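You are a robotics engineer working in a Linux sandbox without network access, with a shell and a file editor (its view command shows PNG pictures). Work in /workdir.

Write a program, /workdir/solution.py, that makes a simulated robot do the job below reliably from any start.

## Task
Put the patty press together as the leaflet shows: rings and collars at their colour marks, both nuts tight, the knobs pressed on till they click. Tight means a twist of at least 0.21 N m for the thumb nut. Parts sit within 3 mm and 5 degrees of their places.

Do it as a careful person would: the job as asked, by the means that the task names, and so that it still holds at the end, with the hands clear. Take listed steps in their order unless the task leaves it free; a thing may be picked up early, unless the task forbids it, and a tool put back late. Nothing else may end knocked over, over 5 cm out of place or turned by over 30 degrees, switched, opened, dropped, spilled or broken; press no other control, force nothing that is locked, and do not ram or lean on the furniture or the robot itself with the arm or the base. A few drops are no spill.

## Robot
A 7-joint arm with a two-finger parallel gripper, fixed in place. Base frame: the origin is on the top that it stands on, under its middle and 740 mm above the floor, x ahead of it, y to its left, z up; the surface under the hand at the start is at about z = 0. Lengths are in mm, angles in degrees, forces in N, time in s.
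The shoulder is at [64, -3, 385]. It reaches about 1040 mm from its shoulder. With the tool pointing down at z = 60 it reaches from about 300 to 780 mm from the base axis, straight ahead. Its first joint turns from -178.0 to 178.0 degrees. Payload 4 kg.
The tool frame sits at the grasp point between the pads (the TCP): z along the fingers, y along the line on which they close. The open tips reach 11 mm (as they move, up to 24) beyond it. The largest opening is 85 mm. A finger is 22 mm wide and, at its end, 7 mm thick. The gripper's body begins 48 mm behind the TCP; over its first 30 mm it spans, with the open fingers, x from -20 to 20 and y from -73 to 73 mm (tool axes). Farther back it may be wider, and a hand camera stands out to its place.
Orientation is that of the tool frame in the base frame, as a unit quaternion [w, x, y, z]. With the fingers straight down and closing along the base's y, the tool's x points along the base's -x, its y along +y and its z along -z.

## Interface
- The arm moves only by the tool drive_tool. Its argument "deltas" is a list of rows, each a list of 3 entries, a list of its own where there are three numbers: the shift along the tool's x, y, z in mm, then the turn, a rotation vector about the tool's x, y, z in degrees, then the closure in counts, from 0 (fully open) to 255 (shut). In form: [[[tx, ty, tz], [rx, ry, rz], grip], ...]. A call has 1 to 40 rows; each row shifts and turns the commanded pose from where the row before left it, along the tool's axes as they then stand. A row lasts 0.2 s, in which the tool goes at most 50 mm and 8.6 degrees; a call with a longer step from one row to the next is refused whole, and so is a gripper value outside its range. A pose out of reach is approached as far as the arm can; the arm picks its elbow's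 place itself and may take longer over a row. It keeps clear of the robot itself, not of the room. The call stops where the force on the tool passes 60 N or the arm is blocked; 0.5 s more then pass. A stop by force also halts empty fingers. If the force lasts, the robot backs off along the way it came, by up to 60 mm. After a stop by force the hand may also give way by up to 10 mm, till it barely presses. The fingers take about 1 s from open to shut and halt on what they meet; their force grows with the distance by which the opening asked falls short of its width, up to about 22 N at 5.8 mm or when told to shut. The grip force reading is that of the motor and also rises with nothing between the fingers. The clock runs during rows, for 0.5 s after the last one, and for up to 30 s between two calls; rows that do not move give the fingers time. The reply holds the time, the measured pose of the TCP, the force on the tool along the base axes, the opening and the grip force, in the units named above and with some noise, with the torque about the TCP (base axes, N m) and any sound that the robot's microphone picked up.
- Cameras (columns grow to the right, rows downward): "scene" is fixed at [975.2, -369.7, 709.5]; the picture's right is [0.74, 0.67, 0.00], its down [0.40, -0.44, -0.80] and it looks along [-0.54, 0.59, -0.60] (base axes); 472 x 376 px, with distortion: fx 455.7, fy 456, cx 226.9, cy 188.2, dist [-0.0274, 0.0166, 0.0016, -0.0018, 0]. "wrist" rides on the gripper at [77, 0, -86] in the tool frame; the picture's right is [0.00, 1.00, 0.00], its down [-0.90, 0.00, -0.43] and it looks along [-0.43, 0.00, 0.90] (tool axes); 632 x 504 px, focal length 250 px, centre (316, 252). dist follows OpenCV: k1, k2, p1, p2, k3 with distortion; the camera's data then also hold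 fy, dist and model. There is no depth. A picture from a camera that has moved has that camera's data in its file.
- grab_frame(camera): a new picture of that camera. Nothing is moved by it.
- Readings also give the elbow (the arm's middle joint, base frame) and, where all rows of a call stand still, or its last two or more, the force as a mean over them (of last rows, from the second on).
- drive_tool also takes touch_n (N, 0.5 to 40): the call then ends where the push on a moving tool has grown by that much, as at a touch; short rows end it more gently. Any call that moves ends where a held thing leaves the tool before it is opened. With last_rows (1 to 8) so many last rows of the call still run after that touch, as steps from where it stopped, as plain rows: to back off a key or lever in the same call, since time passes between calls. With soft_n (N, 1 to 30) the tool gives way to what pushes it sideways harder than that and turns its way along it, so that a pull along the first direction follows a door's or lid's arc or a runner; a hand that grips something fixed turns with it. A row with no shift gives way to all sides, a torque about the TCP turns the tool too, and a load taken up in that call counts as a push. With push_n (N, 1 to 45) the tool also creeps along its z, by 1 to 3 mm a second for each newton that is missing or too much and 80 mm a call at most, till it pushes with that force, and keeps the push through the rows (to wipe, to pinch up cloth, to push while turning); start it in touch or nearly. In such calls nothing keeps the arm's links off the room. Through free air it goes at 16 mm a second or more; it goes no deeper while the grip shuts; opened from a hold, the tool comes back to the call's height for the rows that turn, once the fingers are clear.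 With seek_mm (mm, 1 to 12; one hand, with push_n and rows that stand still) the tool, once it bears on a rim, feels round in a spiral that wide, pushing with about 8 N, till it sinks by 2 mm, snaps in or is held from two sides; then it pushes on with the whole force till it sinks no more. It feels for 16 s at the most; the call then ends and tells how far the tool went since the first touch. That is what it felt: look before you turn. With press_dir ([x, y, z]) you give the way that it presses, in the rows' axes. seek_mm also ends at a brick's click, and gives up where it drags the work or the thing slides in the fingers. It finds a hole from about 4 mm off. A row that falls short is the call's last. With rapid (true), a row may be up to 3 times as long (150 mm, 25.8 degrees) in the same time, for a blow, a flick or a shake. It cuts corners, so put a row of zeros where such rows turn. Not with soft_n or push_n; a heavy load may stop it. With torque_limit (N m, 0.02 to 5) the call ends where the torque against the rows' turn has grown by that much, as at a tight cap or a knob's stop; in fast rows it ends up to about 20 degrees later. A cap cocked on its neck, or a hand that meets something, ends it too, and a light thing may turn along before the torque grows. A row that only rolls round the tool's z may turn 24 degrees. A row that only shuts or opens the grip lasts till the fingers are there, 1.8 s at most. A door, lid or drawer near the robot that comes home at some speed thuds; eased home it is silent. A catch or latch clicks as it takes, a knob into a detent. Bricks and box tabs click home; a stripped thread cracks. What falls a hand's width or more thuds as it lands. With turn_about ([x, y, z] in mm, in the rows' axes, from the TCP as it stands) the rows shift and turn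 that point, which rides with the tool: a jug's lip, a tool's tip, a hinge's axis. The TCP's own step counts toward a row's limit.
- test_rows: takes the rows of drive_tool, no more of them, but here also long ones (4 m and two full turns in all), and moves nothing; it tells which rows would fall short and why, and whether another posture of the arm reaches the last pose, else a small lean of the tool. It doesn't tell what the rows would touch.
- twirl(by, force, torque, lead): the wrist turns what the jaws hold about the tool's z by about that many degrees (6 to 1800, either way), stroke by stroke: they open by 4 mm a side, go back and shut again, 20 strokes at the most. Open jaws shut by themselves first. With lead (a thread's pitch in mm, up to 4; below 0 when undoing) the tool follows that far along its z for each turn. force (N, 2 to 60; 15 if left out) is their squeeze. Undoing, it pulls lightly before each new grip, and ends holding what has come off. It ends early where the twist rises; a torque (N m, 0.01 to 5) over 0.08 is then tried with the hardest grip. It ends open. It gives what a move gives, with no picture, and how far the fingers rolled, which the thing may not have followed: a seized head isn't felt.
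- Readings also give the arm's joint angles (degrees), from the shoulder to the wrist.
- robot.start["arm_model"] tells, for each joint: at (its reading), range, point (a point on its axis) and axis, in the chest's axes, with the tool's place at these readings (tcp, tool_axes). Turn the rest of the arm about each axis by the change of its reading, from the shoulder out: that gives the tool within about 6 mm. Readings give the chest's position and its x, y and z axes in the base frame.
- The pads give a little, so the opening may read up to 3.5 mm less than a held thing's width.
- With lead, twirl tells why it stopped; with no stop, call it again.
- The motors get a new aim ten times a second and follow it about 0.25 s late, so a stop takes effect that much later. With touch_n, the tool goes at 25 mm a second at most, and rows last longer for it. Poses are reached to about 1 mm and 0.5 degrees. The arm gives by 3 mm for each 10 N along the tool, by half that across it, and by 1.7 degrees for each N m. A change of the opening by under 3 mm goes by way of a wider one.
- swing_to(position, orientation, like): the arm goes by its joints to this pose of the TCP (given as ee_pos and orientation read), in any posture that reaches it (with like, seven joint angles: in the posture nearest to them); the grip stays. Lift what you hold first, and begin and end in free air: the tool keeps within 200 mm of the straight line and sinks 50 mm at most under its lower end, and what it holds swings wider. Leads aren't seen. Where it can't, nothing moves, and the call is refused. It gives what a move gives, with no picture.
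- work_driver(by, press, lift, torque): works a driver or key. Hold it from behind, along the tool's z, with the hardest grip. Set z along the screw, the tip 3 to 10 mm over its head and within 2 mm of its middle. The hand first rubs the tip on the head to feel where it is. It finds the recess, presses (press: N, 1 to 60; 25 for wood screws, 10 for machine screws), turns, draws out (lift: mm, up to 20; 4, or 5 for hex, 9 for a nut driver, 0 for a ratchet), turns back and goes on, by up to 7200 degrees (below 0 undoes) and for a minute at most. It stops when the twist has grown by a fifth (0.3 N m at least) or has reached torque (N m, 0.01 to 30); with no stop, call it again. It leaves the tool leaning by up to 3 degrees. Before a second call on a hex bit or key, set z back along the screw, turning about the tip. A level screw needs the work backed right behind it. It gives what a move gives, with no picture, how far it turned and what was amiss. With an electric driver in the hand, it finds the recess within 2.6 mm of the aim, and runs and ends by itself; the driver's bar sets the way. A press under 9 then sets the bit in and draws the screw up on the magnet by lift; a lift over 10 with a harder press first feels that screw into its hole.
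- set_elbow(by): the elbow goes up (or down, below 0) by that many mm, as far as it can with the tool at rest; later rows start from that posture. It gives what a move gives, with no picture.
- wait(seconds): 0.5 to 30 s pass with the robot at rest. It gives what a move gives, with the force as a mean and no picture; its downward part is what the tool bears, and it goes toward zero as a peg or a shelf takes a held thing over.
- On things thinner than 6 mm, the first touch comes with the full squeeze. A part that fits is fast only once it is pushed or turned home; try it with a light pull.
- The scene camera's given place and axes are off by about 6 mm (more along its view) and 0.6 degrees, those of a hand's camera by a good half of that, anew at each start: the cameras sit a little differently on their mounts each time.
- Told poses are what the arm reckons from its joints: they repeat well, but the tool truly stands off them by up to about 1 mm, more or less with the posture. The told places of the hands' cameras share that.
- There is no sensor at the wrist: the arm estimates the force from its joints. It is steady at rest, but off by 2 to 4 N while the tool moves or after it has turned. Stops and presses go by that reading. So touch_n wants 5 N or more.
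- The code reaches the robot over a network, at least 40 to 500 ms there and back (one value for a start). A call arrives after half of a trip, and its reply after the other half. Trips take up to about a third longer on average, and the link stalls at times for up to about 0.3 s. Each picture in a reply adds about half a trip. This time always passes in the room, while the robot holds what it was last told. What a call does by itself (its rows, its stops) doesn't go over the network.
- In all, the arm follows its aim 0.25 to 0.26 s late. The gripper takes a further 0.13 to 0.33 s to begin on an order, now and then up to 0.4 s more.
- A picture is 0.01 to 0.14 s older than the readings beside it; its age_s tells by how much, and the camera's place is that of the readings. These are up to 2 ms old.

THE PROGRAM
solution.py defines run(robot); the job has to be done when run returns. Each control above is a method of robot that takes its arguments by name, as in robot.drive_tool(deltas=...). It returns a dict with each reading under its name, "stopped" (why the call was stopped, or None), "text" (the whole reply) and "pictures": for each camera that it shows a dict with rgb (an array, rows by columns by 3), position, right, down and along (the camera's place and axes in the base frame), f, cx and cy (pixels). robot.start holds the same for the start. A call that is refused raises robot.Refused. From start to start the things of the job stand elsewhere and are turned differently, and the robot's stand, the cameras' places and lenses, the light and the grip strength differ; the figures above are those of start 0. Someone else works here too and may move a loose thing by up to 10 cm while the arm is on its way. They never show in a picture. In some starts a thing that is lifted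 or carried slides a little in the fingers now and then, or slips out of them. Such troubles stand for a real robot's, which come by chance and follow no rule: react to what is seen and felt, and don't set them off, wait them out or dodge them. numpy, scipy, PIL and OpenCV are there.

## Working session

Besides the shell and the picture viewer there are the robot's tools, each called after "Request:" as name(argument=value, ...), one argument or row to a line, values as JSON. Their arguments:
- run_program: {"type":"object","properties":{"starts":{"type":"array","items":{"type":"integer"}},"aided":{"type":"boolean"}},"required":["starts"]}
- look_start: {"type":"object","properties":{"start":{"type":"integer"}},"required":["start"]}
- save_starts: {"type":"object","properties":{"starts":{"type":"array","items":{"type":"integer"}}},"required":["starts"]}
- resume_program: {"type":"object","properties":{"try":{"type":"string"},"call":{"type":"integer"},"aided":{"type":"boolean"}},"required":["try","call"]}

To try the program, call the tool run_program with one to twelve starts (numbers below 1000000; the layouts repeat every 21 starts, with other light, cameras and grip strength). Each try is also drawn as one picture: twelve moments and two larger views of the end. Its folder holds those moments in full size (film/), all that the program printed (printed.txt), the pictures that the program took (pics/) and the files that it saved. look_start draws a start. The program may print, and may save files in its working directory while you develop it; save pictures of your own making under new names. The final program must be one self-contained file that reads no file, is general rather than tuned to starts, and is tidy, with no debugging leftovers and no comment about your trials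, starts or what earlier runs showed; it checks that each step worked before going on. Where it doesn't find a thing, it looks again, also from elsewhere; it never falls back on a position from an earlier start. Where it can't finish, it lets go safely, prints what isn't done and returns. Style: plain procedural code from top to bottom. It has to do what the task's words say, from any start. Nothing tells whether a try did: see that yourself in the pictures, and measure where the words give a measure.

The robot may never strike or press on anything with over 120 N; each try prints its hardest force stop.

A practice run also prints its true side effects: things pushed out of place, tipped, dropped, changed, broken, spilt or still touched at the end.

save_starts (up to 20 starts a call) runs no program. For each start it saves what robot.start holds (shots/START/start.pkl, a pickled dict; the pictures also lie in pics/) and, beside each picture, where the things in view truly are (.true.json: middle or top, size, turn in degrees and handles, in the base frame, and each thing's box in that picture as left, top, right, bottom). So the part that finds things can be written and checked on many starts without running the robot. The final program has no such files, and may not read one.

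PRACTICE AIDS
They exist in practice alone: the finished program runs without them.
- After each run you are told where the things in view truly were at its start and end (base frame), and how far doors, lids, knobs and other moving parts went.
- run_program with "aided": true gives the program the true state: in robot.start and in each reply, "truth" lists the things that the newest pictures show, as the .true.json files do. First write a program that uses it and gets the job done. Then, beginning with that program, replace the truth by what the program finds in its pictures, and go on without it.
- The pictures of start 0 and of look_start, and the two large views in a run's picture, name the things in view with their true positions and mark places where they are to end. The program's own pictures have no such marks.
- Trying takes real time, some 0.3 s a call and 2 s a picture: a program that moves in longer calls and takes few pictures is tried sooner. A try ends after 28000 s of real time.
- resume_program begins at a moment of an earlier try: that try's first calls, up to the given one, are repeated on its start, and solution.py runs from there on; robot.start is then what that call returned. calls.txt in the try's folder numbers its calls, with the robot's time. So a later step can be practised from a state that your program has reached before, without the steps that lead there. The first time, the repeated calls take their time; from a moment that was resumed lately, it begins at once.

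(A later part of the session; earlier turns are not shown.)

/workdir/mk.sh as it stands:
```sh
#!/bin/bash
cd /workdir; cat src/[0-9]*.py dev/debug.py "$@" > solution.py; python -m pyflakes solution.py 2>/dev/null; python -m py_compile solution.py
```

View /workdir/pics/a.png

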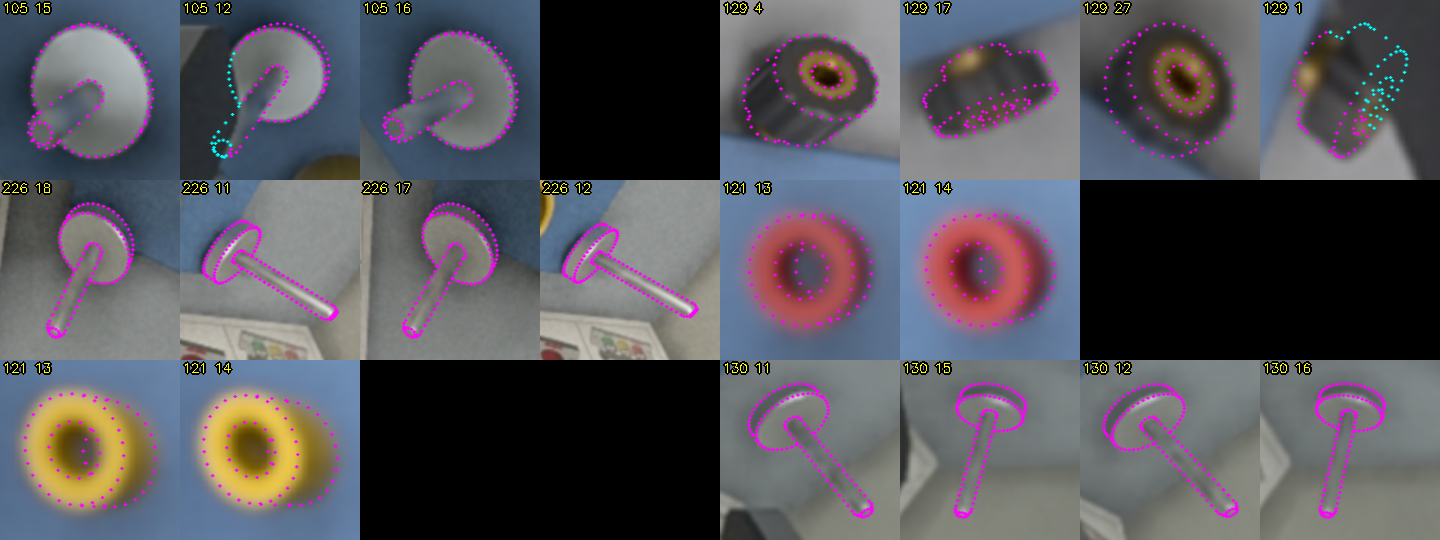

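```bash
cd /workdir && ./mk.sh && cp -r src /tmp/src_030 && cat dev/debug.py
```

```text
# ======== DEV ONLY ========
import pickle as _pk, time as _time, resource as _rs, faulthandler as _fh
np.set_printoptions(precision=1, suppress=True, linewidth=200)
cv2.setNumThreads(1)
_D = dict(n=0, t=0, calls=0, truth={})
_log = open('log.txt', 'w', buffering=1)
_fh.enable(_log); _RSS = lambda: _rs.getrusage(0).ru_maxrss // 1024
def _L(*a): print(f"{_D['t']:.0f}/{_D['calls']}", *a, file=_log)
class _Robot:
    def __init__(s, r): s.r = r; s.start = r.start; s.Refused = r.Refused
    def __getattr__(s, name):
        def call(**kw):
            try: r = getattr(s.r, name)(**kw)
            except s.Refused as e: _L('  REFUSED', name, e, kw if name != 'drive_tool' else ''); raise
            _D['calls'] += 1; _D['last'] = r; _D['t'] = r.get('time_s', _D['t'])
            for t in r.get('truth') or []: _D['truth'][(t['name'], tuple(t['centre']))] = t
            if name == 'swing_to':
                _L('  swing', np.array(r['ee_pos']).round(), np.round(r['joint angles']).astype(int), 'dq', int(np.abs(np.array(kw['like']) - r['joint angles']).max()), r['stopped'] or '', r.get('heard') or '', 'w', r['gripper_width'])
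            elif name != 'grab_frame':
                _L('  ' + name[:5], np.array(r['ee_pos']), 'F', np.array(r['force']), 'w', r['gripper_width'], 'j', np.round(r['joint angles'])[[0, 6]], (r['stopped'] or '')[:70], r.get('heard') or '', r.get('fingers rolled') or '')
            return r
        return call
_look = look
def look():
    v = _look(); p = dict(_D['last']['pictures']['wrist']); p['rgb'] = cv2.imencode('.png', p['rgb'])[1]
    v.n = _D['n']; _D['n'] += 1
    _pk.dump(dict(picture=p, tool=v.tool, opening=state.opening, truth=_D['last'].get('truth'), mount=state.mount), open(f'v{v.n:03d}.pkl', 'wb'))
    _L('  look', f'rss{_RSS()}', v.n)
    return v
_begin = begin
def begin(robot): _begin(_Robot(robot))
def _dump(name):
    strip = lambda p: p and SimpleNamespace(**{k: ([v.n for v in x] if k == 'views' else x) for k, x in vars(p).items()})
    d = {k: x for k, x in vars(state).items() if k not in ('robot',)}; d['first_views'] = [v.n for v in state.first_views]
    d['loose'] = [strip(p) for p in state.loose]; d['fitted'] = [strip(p) for p in state.fitted]; d['held'] = strip(state.held)
    d['board_votes'] = np.packbits(state.board_votes > 0); d['truth'] = _D['truth']; d['calls'] = _D['calls']
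    _pk.dump(d, open(name + '.st', 'wb'))
def _wrap(name, pre=None, post=None):
    f = globals()[name]
    def g(*a, **k):
        x = pre(*a, **k) if pre else None
        r = f(*a, **k)
        if post: post(r, x, *a)
        return r
    globals()[name] = g
_tilt = lambda pose: round(float(angle_between(pose[1][:, 2], UP)), 1)
_P = lambda p: f'{p.kind} {p.pose[0]} t{_tilt(p.pose)} s{p.score:.2f}'
_E = []
def _ev(s): _E.append(f"{s}@{_D['calls']}"); _L('!!', s)
def _put(kind, colour, x): _L('== PUT', kind, colour, x, f'cpu {_time.process_time():.0f}'); _dump(f"c{_D['calls']}")
_wrap('put_in', _put)
_wrap('tighten', lambda p: (_L('== TIGHTEN'), _dump(f"c{_D['calls']}")))
_wrap('pick_up', lambda m: _L('pick', _P(m.part), f'cost {m.cost:.0f} lean', m.grip.lean, 'w', m.grip.width, 'to', m.targets[0][0], _tilt((0, m.targets[1][0]))), lambda r, x, m: r or _ev('pickfail ' + m.part.kind))
_wrap('sight_again', lambda p: p.pose, lambda r, x, p: _L('sight', r, _P(p), 'd', p.pose[0] - x[0]))
_wrap('follow_held', lambda v: (state.held.pose, state.held.score), lambda r, x, v: (_L('held', r, _P(state.held), f'was {x[1]:.2f} d', state.held.pose[0] - x[0][0]), length(state.held.pose[0] - x[0][0]) > 1 and _ev(f'slid {state.held.kind} {state.held.pose[0] - x[0][0]}')))
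_wrap('follow_base', lambda v: state.base, lambda r, x, v: (_L('base', r, 'd', state.base[0][:2] - x[0][:2], f'{turn_vector(state.base[1] @ x[1].T)[2]:.2f}'), r or _ev('nobase')))
_wrap('check_fitted', None, lambda r, x, p, *a: (_L('fitted', r, _P(p)), r or _ev('notfitted ' + p.kind)))
_wrap('insert', lambda x: _D['calls'], lambda r, x, *a: (r or _ev('insertfail'), r and _D['calls'] - x > 12 and _ev(f"retry {state.held.kind} {_D['calls'] - x}"), _L('foot', held_pose()[0], _tilt(held_pose()))))
_wrap('search', lambda *a, **k: _D['n'], lambda r, x, *a: (_L('searched', missing(), *map(_P, state.loose[-2:])), _ev(f"search{_D['n'] - x}{[k for k, _ in missing()] or ''}")))
_wrap('press_home', lambda k: 'snap' in state.heard or _ev('nosnap'))
_wrap('next_move', None, lambda r, x, *a: r or _ev('nomove'))
_wrap('set_down', None, lambda r, x, *a: _ev(f'setdown {r}'))
_wrap('undisturbed', lambda: _D['n'], lambda r, x: (_L('undisturbed', r, _D['n'] - x), (not r or _D['n'] - x > 2) and _ev(f"disturbed {not r} {_D['n'] - x}")))
_wrap('note_bump', lambda p: _ev('bump'))
_wrap('travel', None, lambda r, x, *a: r or _ev('travelfail'))
def _end(*a):
    look(); _dump('end'); print(len(state.fitted), 'fitted; cpu', round(_time.process_time()), 'rss', _RSS(), '|', '; '.join(_E)[:900])
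_wrap('run', None, _end)
```

Request:
run_program(
  starts=[232,233,234,235,237,238,241,243,244,247,248,249],
  aided=true,
)

```text
start 232: the program ran to its end; ended at 1079 s after 456 calls; force stops 0; side effects: none; picture: runs/030_start232/film.png
truly, at the start (base frame, mm): press base middle [335.0, 355.0, 49.0], turned 0.0 degrees; mould disc middle [-161.0, 301.0, 6.0], turned 118.0 degrees; red mould ring middle [149.0, 288.0, 24.0], turned 113.0 degrees; press plunger middle [-170.0, 434.0, 42.0], turned 140.0 degrees; red stem collar middle [607.0, 170.0, 11.0], turned 138.0 degrees; mould disc middle [279.0, 211.0, 6.0], turned -16.0 degrees; yellow mould ring middle [-56.0, 292.0, 24.0], turned 115.0 degrees; press plunger middle [-74.0, 410.0, 50.0], turned -77.0 degrees; yellow stem collar middle [652.0, 242.0, 15.0], turned 15.0 degrees; mould disc middle [266.0, 120.0, 6.0], turned -57.0 degrees; green mould ring middle [39.0, 354.0, 24.0], turned -178.0 degrees; press plunger middle [58.0, 437.0, 50.0], turned 45.0 degrees; green stem collar middle [462.0, 190.0, 7.0], turned -174.0 degrees; spacer sleeve middle [350.0, 166.0, 29.0], turned -75.0 degrees; spacer sleeve middle [415.0, 243.0, 29.0], turned 136.0 degrees; press bridge middle [730.0, 331.0, 25.0], turned 93.0 degrees
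truly, at the end (base frame, mm): press base middle [335.0, 355.0, 49.0], turned 0.0 degrees; red mould ring middle [268.0, 356.0, 30.0], turned 89.0 degrees; press plunger middle [403.0, 356.0, 67.0], turned 68.0 degrees; red stem collar middle [268.0, 355.0, 89.0], turned 42.0 degrees; yellow mould ring middle [334.0, 356.0, 30.0], turned 34.0 degrees; press plunger middle [335.0, 355.0, 67.0], turned 166.0 degrees; yellow stem collar middle [335.0, 356.0, 89.0], turned 60.0 degrees; green mould ring middle [404.0, 356.0, 30.0], turned 134.0 degrees; press plunger middle [267.0, 356.0, 67.0], turned 19.0 degrees; green stem collar middle [403.0, 357.0, 89.0], turned -155.0 degrees; spacer sleeve middle [215.0, 356.0, 43.0], turned -5.0 degrees; spacer sleeve middle [455.0, 355.0, 43.0], turned 152.0 degrees; press bridge middle [334.0, 356.0, 77.0], turned 180.0 degrees; plunger knob middle [403.0, 356.0, 111.0], turned 152.0 degrees; plunger knob middle [267.0, 356.0, 111.0], turned 13.0 degrees; plunger knob middle [335.0, 355.0, 111.0], turned 48.0 degrees
The press is put together.
20 fitted; cpu 114 rss 344 | search14@48; slid plunger [0.1 0.1 1.8]@200; nobase@358; nobase@364

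start 233: the program ran to its end; ended at 874 s after 431 calls; force stops 0; side effects: none; picture: runs/030_start233/film.png
truly, at the start (base frame, mm): press base middle [488.0, 14.0, 49.0], turned -45.0 degrees; mould disc middle [138.0, 383.0, 6.0], turned -67.0 degrees; red mould ring middle [341.0, 16.0, 16.0], turned 29.0 degrees; press plunger middle [220.0, 377.0, 47.0], turned 96.0 degrees; red stem collar middle [591.0, -266.0, 15.0], turned -18.0 degrees; mould disc middle [352.0, 299.0, 14.0], turned -45.0 degrees; yellow mould ring middle [189.0, 263.0, 24.0], turned -45.0 degrees; press plunger middle [297.0, 119.0, 50.0], turned -112.0 degrees; yellow stem collar middle [584.0, -326.0, 15.0], turned -111.0 degrees; mould disc middle [350.0, -129.0, 6.0], turned -51.0 degrees; green mould ring middle [351.0, 191.0, 24.0], turned -126.0 degrees; press plunger middle [260.0, 290.0, 50.0], turned -122.0 degrees; green stem collar middle [465.0, -184.0, 7.0], turned -156.0 degrees; spacer sleeve middle [466.0, -262.0, 29.0], turned -28.0 degrees; spacer sleeve middle [651.0, -28.0, 29.0], turned 33.0 degrees; press bridge middle [743.0, -283.0, 25.0], turned 45.0 degrees
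truly, at the end (base frame, mm): press base middle [488.0, 14.0, 49.0], turned -45.0 degrees; red mould ring middle [440.0, 61.0, 30.0], turned 13.0 degrees; press plunger middle [537.0, -34.0, 67.0], turned 90.0 degrees; red stem collar middle [440.0, 62.0, 89.0], turned 19.0 degrees; yellow mould ring middle [489.0, 14.0, 30.0], turned -109.0 degrees; press plunger middle [489.0, 14.0, 67.0], turned -112.0 degrees; yellow stem collar middle [489.0, 15.0, 89.0], turned -103.0 degrees; green mould ring middle [537.0, -34.0, 30.0], turned 168.0 degrees; press plunger middle [441.0, 62.0, 67.0], turned 148.0 degrees; green stem collar middle [537.0, -34.0, 89.0], turned -120.0 degrees; spacer sleeve middle [403.0, 100.0, 43.0], turned -19.0 degrees; spacer sleeve middle [573.0, -71.0, 43.0], turned 42.0 degrees; press bridge middle [488.0, 14.0, 77.0], turned 135.0 degrees; plunger knob middle [489.0, 14.0, 111.0], turned -39.0 degrees; plunger knob middle [441.0, 62.0, 111.0], turned -63.0 degrees; plunger knob middle [537.0, -34.0, 111.0], turned -135.0 degrees
The press is put together.
20 fitted; cpu 91 rss 307 | search8@34

start 234: the program ran to its end; ended at 1057 s after 557 calls; force stops 0; side effects: none; picture: runs/030_start234/film.png
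truly, at the start (base frame, mm): press base middle [335.0, 355.0, 49.0], turned 0.0 degrees; mould disc middle [346.0, 161.0, 6.0], turned -158.0 degrees; red mould ring middle [122.0, 320.0, 24.0], turned 0.0 degrees; press plunger middle [-54.0, 463.0, 50.0], turned -89.0 degrees; red stem collar middle [593.0, 220.0, 15.0], turned 0.0 degrees; mould disc middle [-151.0, 359.0, 6.0], turned 132.0 degrees; yellow mould ring middle [-52.0, 320.0, 24.0], turned 0.0 degrees; press plunger middle [45.0, 402.0, 50.0], turned -125.0 degrees; yellow stem collar middle [644.0, 245.0, 15.0], turned 155.0 degrees; mould disc middle [252.0, 254.0, 6.0], turned 14.0 degrees; green mould ring middle [35.0, 320.0, 24.0], turned 0.0 degrees; press plunger middle [160.0, 425.0, 50.0], turned -15.0 degrees; green stem collar middle [497.0, 246.0, 11.0], turned -76.0 degrees; spacer sleeve middle [439.0, 164.0, 29.0], turned 4.0 degrees; spacer sleeve middle [801.0, 168.0, 29.0], turned -48.0 degrees; press bridge middle [725.0, 325.0, 25.0], turned 90.0 degrees
truly, at the end (base frame, mm): press base middle [335.0, 355.0, 49.0], turned 0.0 degrees; red mould ring middle [266.0, 355.0, 30.0], turned 147.0 degrees; press plunger middle [403.0, 356.0, 67.0], turned 157.0 degrees; red stem collar middle [267.0, 355.0, 89.0], turned 46.0 degrees; yellow mould ring middle [335.0, 355.0, 30.0], turned -140.0 degrees; press plunger middle [335.0, 355.0, 67.0], turned -158.0 degrees; yellow stem collar middle [335.0, 356.0, 89.0], turned 147.0 degrees; green mould ring middle [402.0, 356.0, 30.0], turned -115.0 degrees; press plunger middle [267.0, 355.0, 67.0], turned -20.0 degrees; green stem collar middle [403.0, 355.0, 89.0], turned -124.0 degrees; spacer sleeve middle [214.0, 355.0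, 43.0], turned 62.0 degrees; spacer sleeve middle [455.0, 354.0, 43.0], turned -16.0 degrees; press bridge middle [335.0, 355.0, 77.0], turned 180.0 degrees; plunger knob middle [267.0, 355.0, 111.0], turned -120.0 degrees; plunger knob middle [335.0, 355.0, 111.0], turned -138.0 degrees; plunger knob middle [403.0, 356.0, 111.0], turned 167.0 degrees
The press is put together.
20 fitted; cpu 194 rss 394 | search20['nut']@59; slid disc [0.  0.  1.3]@88; travelfail@121; insertfail@121; notfitted ring@123; search0['nut']@127; slid ring [-0.2 -0.1 -1.3]@139; pickfail nut@294; search2@304; setdown True@318; search4@331; setdown True@345; search0@350; setdown False@401; setdown False@401; setdown False@401; setdown True@406; search0@411

start 235: the program ran to its end; ended at 1009 s after 431 calls; force stops 0; side effects: none; picture: runs/030_start235/film.png
truly, at the start (base frame, mm): press base middle [331.0, 250.0, 49.0], turned 91.0 degrees; mould disc middle [-25.0, 410.0, 14.0], turned 86.0 degrees; red mould ring middle [108.0, 295.0, 24.0], turned 30.0 degrees; press plunger middle [-221.0, 389.0, 42.0], turned 25.0 degrees; red stem collar middle [520.0, 122.0, 11.0], turned -111.0 degrees; mould disc middle [208.0, 371.0, 6.0], turned -28.0 degrees; yellow mould ring middle [-155.0, 268.0, 23.0], turned -10.0 degrees; press plunger middle [269.0, 61.0, 42.0], turned -30.0 degrees; yellow stem collar middle [580.0, 144.0, 15.0], turned -75.0 degrees; green mould ring middle [-35.0, 317.0, 24.0], turned 105.0 degrees; press plunger middle [89.0, 403.0, 50.0], turned -17.0 degrees; green stem collar middle [421.0, 208.0, 7.0], turned 127.0 degrees; spacer sleeve middle [597.0, -17.0, 29.0], turned 89.0 degrees; spacer sleeve middle [430.0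, 98.0, 29.0], turned 153.0 degrees; press bridge middle [675.0, 275.0, 25.0], turned 90.0 degrees; plunger knob middle [477.0, 228.0, 21.0], turned 92.0 degrees
truly, at the end (base frame, mm): press base middle [331.0, 250.0, 49.0], turned 91.0 degrees; red mould ring middle [333.0, 182.0, 30.0], turned -6.0 degrees; press plunger middle [330.0, 319.0, 67.0], turned -126.0 degrees; red stem collar middle [332.0, 183.0, 89.0], turned -98.0 degrees; yellow mould ring middle [332.0, 249.0, 30.0], turned -115.0 degrees; press plunger middle [331.0, 250.0, 67.0], turned -28.0 degrees; yellow stem collar middle [331.0, 250.0, 89.0], turned -37.0 degrees; green mould ring middle [330.0, 318.0, 30.0], turned -37.0 degrees; press plunger middle [332.0, 182.0, 67.0], turned -51.0 degrees; green stem collar middle [331.0, 318.0, 89.0], turned 163.0 degrees; spacer sleeve middle [329.0, 370.0, 43.0], turned -173.0 degrees; spacer sleeve middle [333.0, 129.0, 43.0], turned 172.0 degrees; press bridge middle [332.0, 250.0, 77.0], turned 91.0 degrees; plunger knob middle [331.0, 250.0, 111.0], turned 89.0 degrees; plunger knob middle [332.0, 182.0, 111.0], turned -40.0 degrees; plunger knob middle [330.0, 319.0, 111.0], turned 63.0 degrees
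The press is put together.
20 fitted; cpu 77 rss 288 | search4@26; pickfail nut@281; search0@286

start 237: the program ran to its end; ended at 1022 s after 494 calls; force stops 0; side effects: none; picture: runs/030_start237/film.png
truly, at the start (base frame, mm): press base middle [258.0, 281.0, 49.0], turned -92.0 degrees; red mould ring middle [87.0, 296.0, 24.0], turned -115.0 degrees; press plunger middle [-78.0, 417.0, 50.0], turned -131.0 degrees; red stem collar middle [566.0, 251.0, 15.0], turned -178.0 degrees; mould disc middle [94.0, 387.0, 14.0], turned 45.0 degrees; press plunger middle [12.0, 388.0, 50.0], turned 21.0 degrees; yellow stem collar middle [604.0, 236.0, 15.0], turned -69.0 degrees; green mould ring middle [-8.0, 309.0, 24.0], turned 107.0 degrees; press plunger middle [-196.0, 435.0, 42.0], turned 71.0 degrees; green stem collar middle [491.0, 231.0, 15.0], turned 40.0 degrees; spacer sleeve middle [538.0, 407.0, 37.0], turned -151.0 degrees; spacer sleeve middle [420.0, 244.0, 29.0], turned -170.0 degrees; press bridge middle [675.0, 325.0, 25.0], turned 90.0 degrees; plunger knob middle [485.0, 290.0, 21.0], turned 0.0 degrees; plunger knob middle [546.0, 290.0, 21.0], turned 0.0 degrees; plunger knob middle [607.0, 290.0, 21.0], turned 0.0 degrees
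truly, at the end (base frame, mm): press base middle [259.0, 281.0, 49.0], turned -92.0 degrees; red mould ring middle [260.0, 350.0, 30.0], turned -135.0 degrees; press plunger middle [260.0, 281.0, 67.0], turned -160.0 degrees; red stem collar middle [261.0, 350.0, 89.0], turned -117.0 degrees; yellow mould ring middle [259.0, 281.0, 30.0], turned 177.0 degrees; press plunger middle [261.0, 350.0, 67.0], turned -70.0 degrees; yellow stem collar middle [259.0, 281.0, 89.0], turned -88.0 degrees; green mould ring middle [257.0, 214.0, 30.0], turned 42.0 degrees; press plunger middle [257.0, 213.0, 67.0], turned -101.0 degrees; green stem collar middle [257.0, 213.0, 89.0], turned 29.0 degrees; spacer sleeve middle [255.0, 161.0, 43.0], turned 74.0 degrees; spacer sleeve middle [262.0, 401.0, 43.0], turned -165.0 degrees; press bridge middle [259.0, 281.0, 77.0], turned 89.0 degrees; plunger knob middle [260.0, 281.0, 111.0], turned 52.0 degrees; plunger knob middle [261.0, 350.0, 111.0], turned 24.0 degrees; plunger knob middle [257.0, 213.0, 111.0], turned -47.0 degrees
The press is put together.
20 fitted; cpu 100 rss 330 | search8@34; insertfail@46; notfitted disc@50; search0@54; travelfail@137; insertfail@137; notfitted ring@139; search0@143; pickfail plunger@204; search2@213; slid plunger [0.1 0.1 1. ]@225; slid sleeve [ 0.4  0.  -3.6]@280

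start 238: the program ran to its end; ended at 1006 s after 510 calls; force stops 0; side effects: none; picture: runs/030_start238/film.png
truly, at the start (base frame, mm): press base middle [351.0, 262.0, 49.0], turned 84.0 degrees; mould disc middle [-219.0, 450.0, 6.0], turned -39.0 degrees; red mould ring middle [100.0, 294.0, 24.0], turned 171.0 degrees; press plunger middle [-49.0, 444.0, 50.0], turned -43.0 degrees; red stem collar middle [552.0, 167.0, 7.0], turned 134.0 degrees; mould disc middle [185.0, 235.0, 6.0], turned -136.0 degrees; yellow mould ring middle [-165.0, 330.0, 21.0], turned 106.0 degrees; press plunger middle [73.0, 388.0, 50.0], turned -31.0 degrees; yellow stem collar middle [632.0, 195.0, 15.0], turned -16.0 degrees; mould disc middle [169.0, 386.0, 6.0], turned -103.0 degrees; green mould ring middle [-30.0, 329.0, 24.0], turned 179.0 degrees; press plunger middle [185.0, 95.0, 42.0], turned 171.0 degrees; green stem collar middle [485.0, 220.0, 15.0], turned 0.0 degrees; spacer sleeve middle [567.0, 570.0, 29.0], turned 19.0 degrees; spacer sleeve middle [763.0, 374.0, 29.0], turned 41.0 degrees; press bridge middle [675.0, 325.0, 25.0], turned 90.0 degrees
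truly, at the end (base frame, mm): press base middle [351.0, 262.0, 49.0], turned 84.0 degrees; red mould ring middle [344.0, 195.0, 30.0], turned 134.0 degrees; press plunger middle [351.0, 262.0, 67.0], turned -162.0 degrees; red stem collar middle [344.0, 195.0, 89.0], turned 174.0 degrees; yellow mould ring middle [351.0, 263.0, 30.0], turned -26.0 degrees; press plunger middle [344.0, 195.0, 67.0], turned -65.0 degrees; yellow stem collar middle [350.0, 262.0, 89.0], turned -31.0 degrees; green mould ring middle [358.0, 329.0, 30.0], turned 22.0 degrees; press plunger middle [358.0, 330.0, 67.0], turned -160.0 degrees; green stem collar middle [358.0, 330.0, 89.0], turned 37.0 degrees; spacer sleeve middle [339.0, 143.0, 43.0], turned 176.0 degrees; spacer sleeve middle [363.0, 382.0, 43.0], turned -37.0 degrees; press bridge middle [350.0, 262.0, 77.0], turned 84.0 degrees; plunger knob middle [358.0, 330.0, 111.0], turned 21.0 degrees; plunger knob middle [344.0, 195.0, 111.0], turned -24.0 degrees; plunger knob middle [351.0, 262.0, 111.0], turned -109.0 degrees
The press is put together.
20 fitted; cpu 107 rss 341 | search8@35; travelfail@114; insertfail@114; notfitted ring@116; search0@120; insertfail@224; slid plunger [-3.  -0.2  2.8]@227; setdown True@230; search6@247; slid collar [-0.1  0.  -2.9]@450

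start 241: the program ran to its end; ended at 895 s after 442 calls; force stops 0; side effects: none; picture: runs/030_start241/film.png
truly, at the start (base frame, mm): press base middle [346.0, 372.0, 49.0], turned -5.0 degrees; mould disc middle [-175.0, 310.0, 6.0], turned 81.0 degrees; red mould ring middle [122.0, 320.0, 24.0], turned 0.0 degrees; press plunger middle [-75.0, 455.0, 50.0], turned 59.0 degrees; red stem collar middle [577.0, 207.0, 15.0], turned -114.0 degrees; mould disc middle [239.0, 230.0, 6.0], turned -107.0 degrees; yellow mould ring middle [-92.0, 298.0, 24.0], turned -114.0 degrees; press plunger middle [21.0, 447.0, 50.0], turned 15.0 degrees; yellow stem collar middle [651.0, 220.0, 15.0], turned 0.0 degrees; mould disc middle [347.0, 189.0, 6.0], turned 78.0 degrees; green mould ring middle [10.0, 299.0, 24.0], turned 172.0 degrees; press plunger middle [122.0, 420.0, 50.0], turned 0.0 degrees; green stem collar middle [507.0, 244.0, 15.0], turned 12.0 degrees; spacer sleeve middle [546.0, 122.0, 29.0], turned 82.0 degrees; spacer sleeve middle [369.0, 270.0, 29.0], turned -20.0 degrees; press bridge middle [725.0, 325.0, 25.0], turned 90.0 degrees
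truly, at the end (base frame, mm): press base middle [346.0, 372.0, 49.0], turned -5.0 degrees; red mould ring middle [278.0, 379.0, 30.0], turned -93.0 degrees; press plunger middle [414.0, 367.0, 67.0], turned -30.0 degrees; red stem collar middle [278.0, 379.0, 89.0], turned -101.0 degrees; yellow mould ring middle [346.0, 372.0, 30.0], turned -175.0 degrees; press plunger middle [346.0, 373.0, 67.0], turned -63.0 degrees; yellow stem collar middle [346.0, 372.0, 89.0], turned -5.0 degrees; green mould ring middle [414.0, 366.0, 30.0], turned 83.0 degrees; press plunger middle [279.0, 379.0, 67.0], turned -27.0 degrees; green stem collar middle [413.0, 367.0, 89.0], turned 6.0 degrees; spacer sleeve middle [465.0, 361.0, 43.0], turned 93.0 degrees; spacer sleeve middle [226.0, 383.0, 43.0], turned -25.0 degrees; press bridge middle [346.0, 372.0, 77.0], turned 175.0 degrees; plunger knob middle [279.0, 379.0, 111.0], turned 3.0 degrees; plunger knob middle [414.0, 367.0, 111.0], turned 31.0 degrees; plunger knob middle [346.0, 373.0, 111.0], turned -92.0 degrees
The press is put together.
20 fitted; cpu 75 rss 329 | search6@30; pickfail disc@52; search0@57

start 243: the program ran to its end; ended at 1098 s after 558 calls; force stops 0; side effects: none; picture: runs/030_start243/film.png
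truly, at the start (base frame, mm): press base middle [104.0, 320.0, 49.0], turned 139.0 degrees; mould disc middle [-196.0, 122.0, 14.0], turned 45.0 degrees; red mould ring middle [-70.0, 439.0, 16.0], turned 12.0 degrees; press plunger middle [-310.0, 73.0, 42.0], turned 179.0 degrees; red stem collar middle [282.0, 525.0, 11.0], turned -164.0 degrees; mould disc middle [-107.0, 295.0, 14.0], turned 163.0 degrees; yellow mould ring middle [-329.0, 211.0, 24.0], turned 87.0 degrees; press plunger middle [-321.0, 327.0, 50.0], turned -171.0 degrees; yellow stem collar middle [286.0, 617.0, 15.0], turned 29.0 degrees; mould disc middle [-1.0, 279.0, 6.0], turned 139.0 degrees; green mould ring middle [-184.0, 249.0, 24.0], turned -25.0 degrees; press plunger middle [-33.0, 524.0, 42.0], turned 61.0 degrees; green stem collar middle [232.0, 479.0, 11.0], turned 140.0 degrees; spacer sleeve middle [47.0, 539.0, 29.0], turned 53.0 degrees; spacer sleeve middle [367.0, 534.0, 29.0], turned 80.0 degrees; press bridge middle [283.0, 742.0, 25.0], turned 135.0 degrees
truly, at the end (base frame, mm): press base middle [104.0, 320.0, 49.0], turned 139.0 degrees; red mould ring middle [156.0, 277.0, 30.0], turned -2.0 degrees; press plunger middle [53.0, 365.0, 67.0], turned 108.0 degrees; red stem collar middle [155.0, 277.0, 89.0], turned 126.0 degrees; yellow mould ring middle [104.0, 321.0, 30.0], turned 42.0 degrees; press plunger middle [103.0, 320.0, 67.0], turned 175.0 degrees; yellow stem collar middle [104.0, 320.0, 89.0], turned 69.0 degrees; green mould ring middle [54.0, 365.0, 30.0], turned -146.0 degrees; press plunger middle [156.0, 276.0, 67.0], turned -26.0 degrees; green stem collar middle [53.0, 365.0, 89.0], turned 20.0 degrees; spacer sleeve middle [195.0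, 242.0, 43.0], turned -26.0 degrees; spacer sleeve middle [14.0, 399.0, 43.0], turned 66.0 degrees; press bridge middle [104.0, 320.0, 77.0], turned -41.0 degrees; plunger knob middle [156.0, 276.0, 111.0], turned -3.0 degrees; plunger knob middle [103.0, 320.0, 111.0], turned -13.0 degrees; plunger knob middle [53.0, 365.0, 111.0], turned 17.0 degrees
The press is put together.
20 fitted; cpu 145 rss 327 | search6@30; insertfail@73; setdown True@79; search2@88; travelfail@154; insertfail@154; notfitted ring@156; search0@160; slid plunger [ 0.1 -0.2  1.2]@190; setdown True@231; search6@248; nobase@317; nobase@322; nobase@326; retry bridge 16@330; notfitted collar@503

start 244: the program ran to its end; ended at 848 s after 428 calls; force stops 0; side effects: none; picture: runs/030_start244/film.png
truly, at the start (base frame, mm): press base middle [365.0, 282.0, 49.0], turned -93.0 degrees; mould disc middle [-143.0, 347.0, 6.0], turned -75.0 degrees; red mould ring middle [97.0, 436.0, 24.0], turned 12.0 degrees; press plunger middle [-93.0, 452.0, 50.0], turned 166.0 degrees; red stem collar middle [607.0, 201.0, 15.0], turned -67.0 degrees; mould disc middle [101.0, 356.0, 14.0], turned -4.0 degrees; yellow mould ring middle [-53.0, 342.0, 24.0], turned 141.0 degrees; press plunger middle [-19.0, 442.0, 50.0], turned -70.0 degrees; yellow stem collar middle [658.0, 182.0, 15.0], turned -170.0 degrees; mould disc middle [321.0, 102.0, 6.0], turned 6.0 degrees; green mould ring middle [35.0, 320.0, 24.0], turned 0.0 degrees; press plunger middle [257.0, 244.0, 42.0], turned 138.0 degrees; green stem collar middle [542.0, 189.0, 15.0], turned -137.0 degrees; spacer sleeve middle [812.0, 282.0, 29.0], turned 62.0 degrees; spacer sleeve middle [672.0, 385.0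, 37.0], turned -141.0 degrees; press bridge middle [725.0, 325.0, 25.0], turned 90.0 degrees
truly, at the end (base frame, mm): press base middle [365.0, 282.0, 49.0], turned -93.0 degrees; red mould ring middle [369.0, 350.0, 30.0], turned -30.0 degrees; press plunger middle [361.0, 214.0, 67.0], turned 53.0 degrees; red stem collar middle [370.0, 350.0, 89.0], turned -18.0 degrees; yellow mould ring middle [366.0, 282.0, 30.0], turned 47.0 degrees; press plunger middle [366.0, 282.0, 67.0], turned -175.0 degrees; yellow stem collar middle [365.0, 282.0, 89.0], turned 159.0 degrees; green mould ring middle [361.0, 214.0, 30.0], turned -149.0 degrees; press plunger middle [370.0, 350.0, 67.0], turned 127.0 degrees; green stem collar middle [361.0, 214.0, 89.0], turned -95.0 degrees; spacer sleeve middle [358.0, 162.0, 43.0], turned -32.0 degrees; spacer sleeve middle [372.0, 401.0, 43.0], turned -54.0 degrees; press bridge middle [366.0, 282.0, 77.0], turned 87.0 degrees; plunger knob middle [366.0, 282.0, 111.0], turned -19.0 degrees; plunger knob middle [370.0, 350.0, 111.0], turned -12.0 degrees; plunger knob middle [361.0, 214.0, 111.0], turned -48.0 degrees
The press is put together.
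20 fitted; cpu 70 rss 285 | search4@26; slid plunger [0.1 0.1 3.6]@179; nobase@214; nobase@220

start 247: the program ran to its end; ended at 921 s after 502 calls; force stops 0; side effects: none; picture: runs/030_start247/film.png
truly, at the start (base frame, mm): press base middle [220.0, 374.0, 49.0], turned -2.0 degrees; mould disc middle [-152.0, 225.0, 14.0], turned 0.0 degrees; red mould ring middle [22.0, 320.0, 24.0], turned 0.0 degrees; press plunger middle [-211.0, 446.0, 47.0], turned -42.0 degrees; red stem collar middle [493.0, 220.0, 15.0], turned 0.0 degrees; mould disc middle [142.0, 221.0, 6.0], turned -16.0 degrees; yellow mould ring middle [-84.0, 425.0, 24.0], turned 5.0 degrees; press plunger middle [-249.0, 263.0, 42.0], turned -77.0 degrees; yellow stem collar middle [569.0, 213.0, 15.0], turned 53.0 degrees; mould disc middle [23.0, 433.0, 14.0], turned -145.0 degrees; green mould ring middle [-65.0, 320.0, 24.0], turned 0.0 degrees; press plunger middle [-162.0, 295.0, 50.0], turned -44.0 degrees; green stem collar middle [325.0, 252.0, 7.0], turned 70.0 degrees; spacer sleeve middle [252.0, 160.0, 29.0], turned -74.0 degrees; spacer sleeve middle [414.0, 260.0, 37.0], turned -90.0 degrees; press bridge middle [625.0, 325.0, 25.0], turned 90.0 degrees
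truly, at the end (base frame, mm): press base middle [220.0, 374.0, 49.0], turned -2.0 degrees; red mould ring middle [153.0, 376.0, 30.0], turned -113.0 degrees; press plunger middle [288.0, 373.0, 67.0], turned -80.0 degrees; red stem collar middle [152.0, 377.0, 89.0], turned 97.0 degrees; yellow mould ring middle [220.0, 374.0, 30.0], turned -54.0 degrees; press plunger middle [221.0, 374.0, 67.0], turned -166.0 degrees; green mould ring middle [288.0, 373.0, 30.0], turned -56.0 degrees; press plunger middle [153.0, 377.0, 67.0], turned -136.0 degrees; green stem collar middle [288.0, 372.0, 89.0], turned 80.0 degrees; press bridge middle [220.0, 375.0, 77.0], turned 178.0 degrees; plunger knob middle [153.0, 377.0, 111.0], turned 156.0 degrees; plunger knob middle [221.0, 374.0, 111.0], turned 52.0 degrees; plunger knob middle [288.0, 373.0, 111.0], turned -142.0 degrees; thumb nut middle [100.0, 378.0, 90.0], turned -105.0 degrees; thumb nut middle [340.0, 370.0, 90.0], turned -101.0 degrees; blue crew t-shirt middle [212.0, 575.0, 48.0], its own corners (two of the hem, then the upper outer ends) [[221.0, 481.0, 7.0], [193.0, 586.0, 6.0], [344.0, 497.0, 16.0], [153.0, 506.0, 5.0]], the middle of its top edge [244.0, 686.0, 9.0], 12% lying open
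The press is put together.
20 fitted; cpu 109 rss 313 | search6@30; slid disc [-0.3  0.1 -2.4]@59; slid disc [0.4 0.  1.5]@77; slid plunger [-0.8 -0.1 -1.6]@183; travelfail@252; insertfail@252; notfitted nut@254; search2@263; setdown True@329; search2@338; setdown False@346; setdown False@346; setdown False@346; setdown True@351; search0@356

start 248: the program ran to its end; ended at 966 s after 450 calls; force stops 0; side effects: none; picture: runs/030_start248/film.png
truly, at the start (base frame, mm): press base middle [332.0, 382.0, 49.0], turned -4.0 degrees; mould disc middle [183.0, 128.0, 6.0], turned 39.0 degrees; red mould ring middle [138.0, 305.0, 24.0], turned 116.0 degrees; press plunger middle [-119.0, 455.0, 46.0], turned 68.0 degrees; red stem collar middle [577.0, 198.0, 15.0], turned -52.0 degrees; mould disc middle [380.0, 150.0, 6.0], turned -57.0 degrees; yellow mould ring middle [-114.0, 312.0, 21.0], turned -168.0 degrees; press plunger middle [16.0, 424.0, 50.0], turned 100.0 degrees; yellow stem collar middle [640.0, 195.0, 15.0], turned 170.0 degrees; mould disc middle [264.0, 187.0, 6.0], turned 61.0 degrees; green mould ring middle [35.0, 320.0, 24.0], turned 0.0 degrees; press plunger middle [127.0, 394.0, 50.0], turned 86.0 degrees; green stem collar middle [465.0, 175.0, 7.0], turned -162.0 degrees; spacer sleeve middle [367.0, 228.0, 29.0], turned -161.0 degrees; spacer sleeve middle [661.0, 367.0, 37.0], turned -67.0 degrees; press bridge middle [725.0, 325.0, 25.0], turned 90.0 degrees
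truly, at the end (base frame, mm): press base middle [332.0, 382.0, 49.0], turned -4.0 degrees; red mould ring middle [264.0, 387.0, 30.0], turned 116.0 degrees; press plunger middle [400.0, 377.0, 67.0], turned 9.0 degrees; red stem collar middle [264.0, 387.0, 89.0], turned -20.0 degrees; yellow mould ring middle [333.0, 382.0, 30.0], turned 140.0 degrees; press plunger middle [333.0, 382.0, 67.0], turned 33.0 degrees; yellow stem collar middle [332.0, 382.0, 89.0], turned -123.0 degrees; green mould ring middle [400.0, 377.0, 30.0], turned -87.0 degrees; press plunger middle [264.0, 387.0, 67.0], turned 64.0 degrees; green stem collar middle [400.0, 378.0, 89.0], turned 159.0 degrees; spacer sleeve middle [213.0, 391.0, 43.0], turned -156.0 degrees; spacer sleeve middle [452.0, 374.0, 43.0], turned 128.0 degrees; press bridge middle [333.0, 381.0, 77.0], turned 176.0 degrees; plunger knob middle [264.0, 387.0, 111.0], turned 5.0 degrees; plunger knob middle [400.0, 377.0, 111.0], turned -57.0 degrees; plunger knob middle [333.0, 382.0, 111.0], turned -169.0 degrees
The press is put together.
20 fitted; cpu 76 rss 284 | search4@26; slid bridge [ 0.2  0.2 -1.4]@231; bump@243; pickfail nut@243; search0@249; bump@298; pickfail nut@298; search0@304

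start 249: the program ran to its end; ended at 1145 s after 558 calls; force stops 0; side effects: none; picture: runs/030_start249/film.png
truly, at the start (base frame, mm): press base middle [335.0, 355.0, 49.0], turned 0.0 degrees; mould disc middle [223.0, 225.0, 6.0], turned 48.0 degrees; red mould ring middle [122.0, 320.0, 24.0], turned 0.0 degrees; press plunger middle [-86.0, 441.0, 50.0], turned 162.0 degrees; red stem collar middle [574.0, 245.0, 15.0], turned 126.0 degrees; mould disc middle [278.0, 112.0, 6.0], turned -178.0 degrees; yellow mould ring middle [-170.0, 362.0, 16.0], turned 21.0 degrees; press plunger middle [42.0, 436.0, 50.0], turned 137.0 degrees; yellow stem collar middle [631.0, 194.0, 15.0], turned -94.0 degrees; mould disc middle [361.0, 225.0, 6.0], turned -104.0 degrees; green mould ring middle [-17.0, 330.0, 24.0], turned -13.0 degrees; press plunger middle [146.0, 443.0, 50.0], turned 70.0 degrees; green stem collar middle [541.0, 201.0, 15.0], turned 78.0 degrees; spacer sleeve middle [549.0, 550.0, 29.0], turned -101.0 degrees; spacer sleeve middle [479.0, 375.0, 21.0], turned 33.0 degrees; press bridge middle [725.0, 325.0, 25.0], turned 90.0 degrees
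truly, at the end (base frame, mm): press base middle [335.0, 355.0, 49.0], turned 0.0 degrees; red mould ring middle [268.0, 355.0, 30.0], turned -12.0 degrees; press plunger middle [404.0, 355.0, 67.0], turned 134.0 degrees; red stem collar middle [267.0, 355.0, 89.0], turned 116.0 degrees; yellow mould ring middle [335.0, 355.0, 30.0], turned -16.0 degrees; press plunger middle [334.0, 356.0, 67.0], turned 65.0 degrees; yellow stem collar middle [334.0, 356.0, 89.0], turned -93.0 degrees; green mould ring middle [403.0, 354.0, 30.0], turned -143.0 degrees; press plunger middle [267.0, 355.0, 67.0], turned 28.0 degrees; green stem collar middle [403.0, 355.0, 89.0], turned 78.0 degrees; spacer sleeve middle [456.0, 355.0, 43.0], turned -11.0 degrees; spacer sleeve middle [215.0, 355.0, 43.0], turned 15.0 degrees; press bridge middle [335.0, 355.0, 77.0], turned 180.0 degrees; plunger knob middle [404.0, 355.0, 111.0], turned 154.0 degrees; plunger knob middle [267.0, 355.0, 111.0], turned 31.0 degrees; plunger knob middle [334.0, 356.0, 111.0], turned -28.0 degrees
The press is put together.
20 fitted; cpu 206 rss 363 | search6@30; travelfail@178; insertfail@178; notfitted plunger@180; search16['plunger']@217; search8@246; setdown True@277; search0@282; disturbed False 4@290; setdown True@530; search2@539
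```

```bash
cd /workdir; cat lg.sh; ./lg.sh 030_start234 385 425 170; echo; ./lg.sh 030_start247 336 366 170
```

```text
#!/bin/bash
# lg.sh run from to  (calls)
awk -F'[/ ]' -v a=$2 -v b=$3 '$2>=a && $2<=b' /workdir/runs/$1/log.txt | grep -v ' look ' | sed -E 's/ +/ /g; s/\[ /[/g; s/ \]/]/g; s/\. / /g; s/\.\]/]/g' | cut -c1-${4:-170}
731/385 drive [214.6 355.4 111.6] F [-0.7 -2.3 -0.5] w 29.2 j [83 -33] 
735/386 drive [215 356 111.7] F [1.8 -1.9 -6.1] w 38.9 j [38 123] 
739/387 drive [214.6 355.2 110.7] F [-2.1 -1.7 -0.8] w 29.2 j [82 -24] 
743/388 drive [215.5 355.7 111.2] F [2.1 -1.5 -6.1] w 38.9 j [39 125] 
747/389 drive [215.5 355.9 110.6] F [-0.4 -0.7 -1.2] w 28.9 j [76 -2] 
750/390 drive [215.2 355.6 110.4] F [1.6 -2.3 -6.7] w 39.2 j [39 127] 
766/391 twirl [215.4 355.7 109.9] F [2.1 -1.5 -4.8] w 43.7 j [44 96] the twist at the wrist rose to the torque asked for 25.0
767/392 drive [215.4 355 167.3] F [1.8 -1.9 -6.3] w 43.7 j [39 102] 
767/393 base True d [-0.2 -0.7] -0.17
767/393 fitted True nut [-119.6 0.2 82] t0.0 s0.46
767/393 == PUT nut black 120 cpu 183
767/393 pick nut [420 44.5 12.5] t89.3 s0.48 cost 41 lean 90 w 29.3 to [364.9 220 7.9] 40.0
772/394 swing [414 36 178] [5 28 -2 121 3 31 46] dq 2 w 43.7
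772/395 sight True nut [419.8 44.7 13.7] t89.0 s0.31 d [-0.2 0.2 1.2]
774/396 drive [414.4 37.6 62.8] F [0.6 1.1 -1.6] w 40.7 j [7 44] 
774/397 sight True nut [419.8 44.7 14.6] t88.8 s0.56 d [-0.1 0 0.9]
776/398 drive [414.5 36.9 34.3] F [-1.5 -1.2 1.3] w 40.7 j [9 43] 
778/399 drive [414.7 36.9 34.5] F [-1.3 -1.2 1.7] w 28.9 j [9 43] 
780/401 drive [414 37.3 180] F [-0.3 -0.1 -1.4] w 28.9 j [8 46] 
780/401 !! setdown False
780/401 !! setdown False
780/401 !! setdown False
782/402 swing [422 49 177] [27 42 0 104 27 60 29] dq 0 w 28.9
782/403 held True nut [9.8 0.1 19.7] t87.5 s0.43 was 0.43 d [-0.2 0.1 0]
784/404 drive [422.6 49.7 49.6] F [-3.2 -0.7 -0.1] w 28.9 j [29 22] 
788/405 drive [422.5 49.5 31.6] F [0.9 -0.2 0.4] w 28.9 j [29 21] stopped in row 13: the force on the tool changed by as much as was ask 
789/406 drive [422.5 49.5 31.6] F [1.1 -0.3 0.1] w 40.7 j [29 21] 
789/406 !! setdown True
791/407 drive [422.3 49.2 170.3] F [0.7 0.6 -0.1] w 40.7 j [27 28] 
792/408 drive [422.4 49.3 170.3] F [1 0.4 -0.3] w 69.6 j [27 28] 
793/410 drive [460.9 38.8 170.3] F [0.2 0 0.2] w 69.6 j [24 32] 
793/411 searched [] collar [593.3 219.7 8] t0.0 s0.63 nut [422.9 47.4 -0] t0.0 s0.63
793/411 !! search0
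793/411 undisturbed True 0
793/411 pick nut [422.9 47.4 -0] t0.0 s0.63 cost 3 lean 0 w 29.3 to [454.5 354 89.6] 0.0
797/412 swing [423 48 175] [6 29 -1 120 1 32 64] dq 1 w 69.6
797/413 sight True nut [422.3 47.4 -0] t0.0 s0.64 d [-0.6 -0 -0]
799/414 drive [422.4 47.4 49.8] F [2.5 -0.4 0.7] w 40.7 j [6 63] 
799/415 sight True nut [422.6 47.3 0] t0.0 s0.57 d [0.3 -0.1 0]
801/416 drive [422.2 47.4 30.3] F [0.6 0.4 1.6] w 40.7 j [7 63] 
803/417 drive [422.2 47.4 30.2] F [0.7 0.5 1.5] w 29.2 j [7 63] 
805/419 drive [422.6 47.9 175.9] F [0.7 1.4 -0.5] w 29.2 j [7 65] 
807/420 swing [454 354 176] [41 44 -1 86 1 50 65] dq 1 w 29.2
807/421 held True nut [-0.4 0.2 30.2] t180.0 s0.50 was 0.50 d [-0.5 -0 -0]
807/421 base True d [0.8 0.7] -0.17
808/422 drive [454.8 354.6 136.3] F [0.4 0.1 -1.2] w 29.2 j [41 65] 
808/423 base True d [-0.2 0.5] -0.08
808/423 held True nut [-0.3 0.2 30.2] t180.0 s0.50 was 0.50 d [0.1 0 0]
809/424 drive [455.1 354.6 132.3] F [0.4 -0.7 0] w 29.2 j [41 65] 
811/425 drive [455 354.9 119.7] F [-0.3 0.1 0.7] w 29.2 j [41 65] stopped in row 8: the force on the tool changed by as much as was aske 
811/425 foot [455.2 354.6 89.5] 0.2

620/337 drive [328.8 288.2 188.2] F [1.9 -1.1 -0.2] w 69.8 j [70 -157] 
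620/338 searched [] collar [569.4 212.3 8] t0.0 s0.77 nut [427 111.2 14.8] t89.8 s0.61
620/338 !! search2
620/338 undisturbed True 0
620/338 pick nut [427 111.2 14.8] t89.8 s0.61 cost 41 lean 90 w 29.3 to [224.9 240 7.9] 40.0
636/339 swing [430 102 178] [14 30 -1 116 1 34 90] dq 1 w 69.8
636/340 sight True nut [426.9 110.8 14.9] t89.8 s0.57 d [-0.1 -0.5 0]
638/341 drive [430.3 101.4 62.4] F [1.2 -0.3 -0.2] w 40.7 j [15 91] 
638/342 sight True nut [427.1 110.8 15.5] t89.2 s0.60 d [0.1 0 0.6]
641/343 drive [430.1 101.5 33.6] F [-1.1 2.6 -0.1] w 40.7 j [16 90] 
642/344 drive [430.2 101.5 33.8] F [-2.1 3.4 0.6] w 29.2 j [16 90] 
644/346 drive [429.7 101.4 177.5] F [-1.3 1.7 -3.3] w 29.2 j [16 91] 
644/346 !! setdown False
644/346 !! setdown False
644/346 !! setdown False
648/347 swing [431 109 174] [36 42 0 103 31 59 32] dq 0 w 29.2
648/348 held True nut [10 -0 18.1] t87.3 s0.51 was 0.51 d [-0.2 0.1 0]
651/349 drive [430.3 108.1 48.5] F [-0.5 2 -1] w 29.2 j [38 23] 
654/350 drive [429.9 107.3 31] F [-0.8 -0.3 1.7] w 29.2 j [38 22] stopped in row 11: the force on the tool changed by as much as was ask 
655/351 drive [429.9 107.3 31] F [-0.6 -0.2 1] w 40.7 j [38 22] 
655/351 !! setdown True
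657/352 drive [430.2 108.1 170] F [0.1 -0.5 1.7] w 40.7 j [36 31] 
658/353 drive [430.3 108.2 169.9] F [0.7 -2.6 2.3] w 69.8 j [36 31] 
660/355 drive [470.1 107.1 169.8] F [0.8 -0.6 0.2] w 69.8 j [33 35] 
660/356 searched [] collar [569.4 212.3 8] t0.0 s0.77 nut [427.5 108 0] t0.0 s0.67
660/356 !! search0
660/356 undisturbed True 0
660/356 pick nut [427.5 108 0] t0.0 s0.67 cost 3 lean 0 w 29.3 to [340 369.6 89.6] 0.0
664/357 swing [428 108 176] [16 30 -1 117 1 33 64] dq 0 w 69.8
664/358 sight True nut [427.7 108.3 0] t0.0 s0.74 d [0.2 0.3 0]
666/359 drive [427.1 107.3 49.6] F [0.3 -0.1 2] w 40.7 j [16 63] 
666/360 sight True nut [427.3 107.7 0] t0.0 s0.58 d [-0.3 -0.6 0]
668/361 drive [427.5 107.3 29.7] F [-1 0.3 -0.2] w 40.7 j [16 63] 
669/362 drive [427.5 107.3 29.7] F [-0.6 0.4 -0.2] w 29.2 j [16 63] 
672/364 drive [427.8 107.6 175] F [-0.6 2 -0.9] w 29.2 j [16 64] 
674/365 swing [340 369 175] [52 37 -1 102 1 41 53] dq 1 w 29.2
674/366 held True nut [0.4 0.1 29.7] t180.0 s0.53 was 0.53 d [0 -0 0]
674/366 base True d [0.7 0.2] -0.08
```

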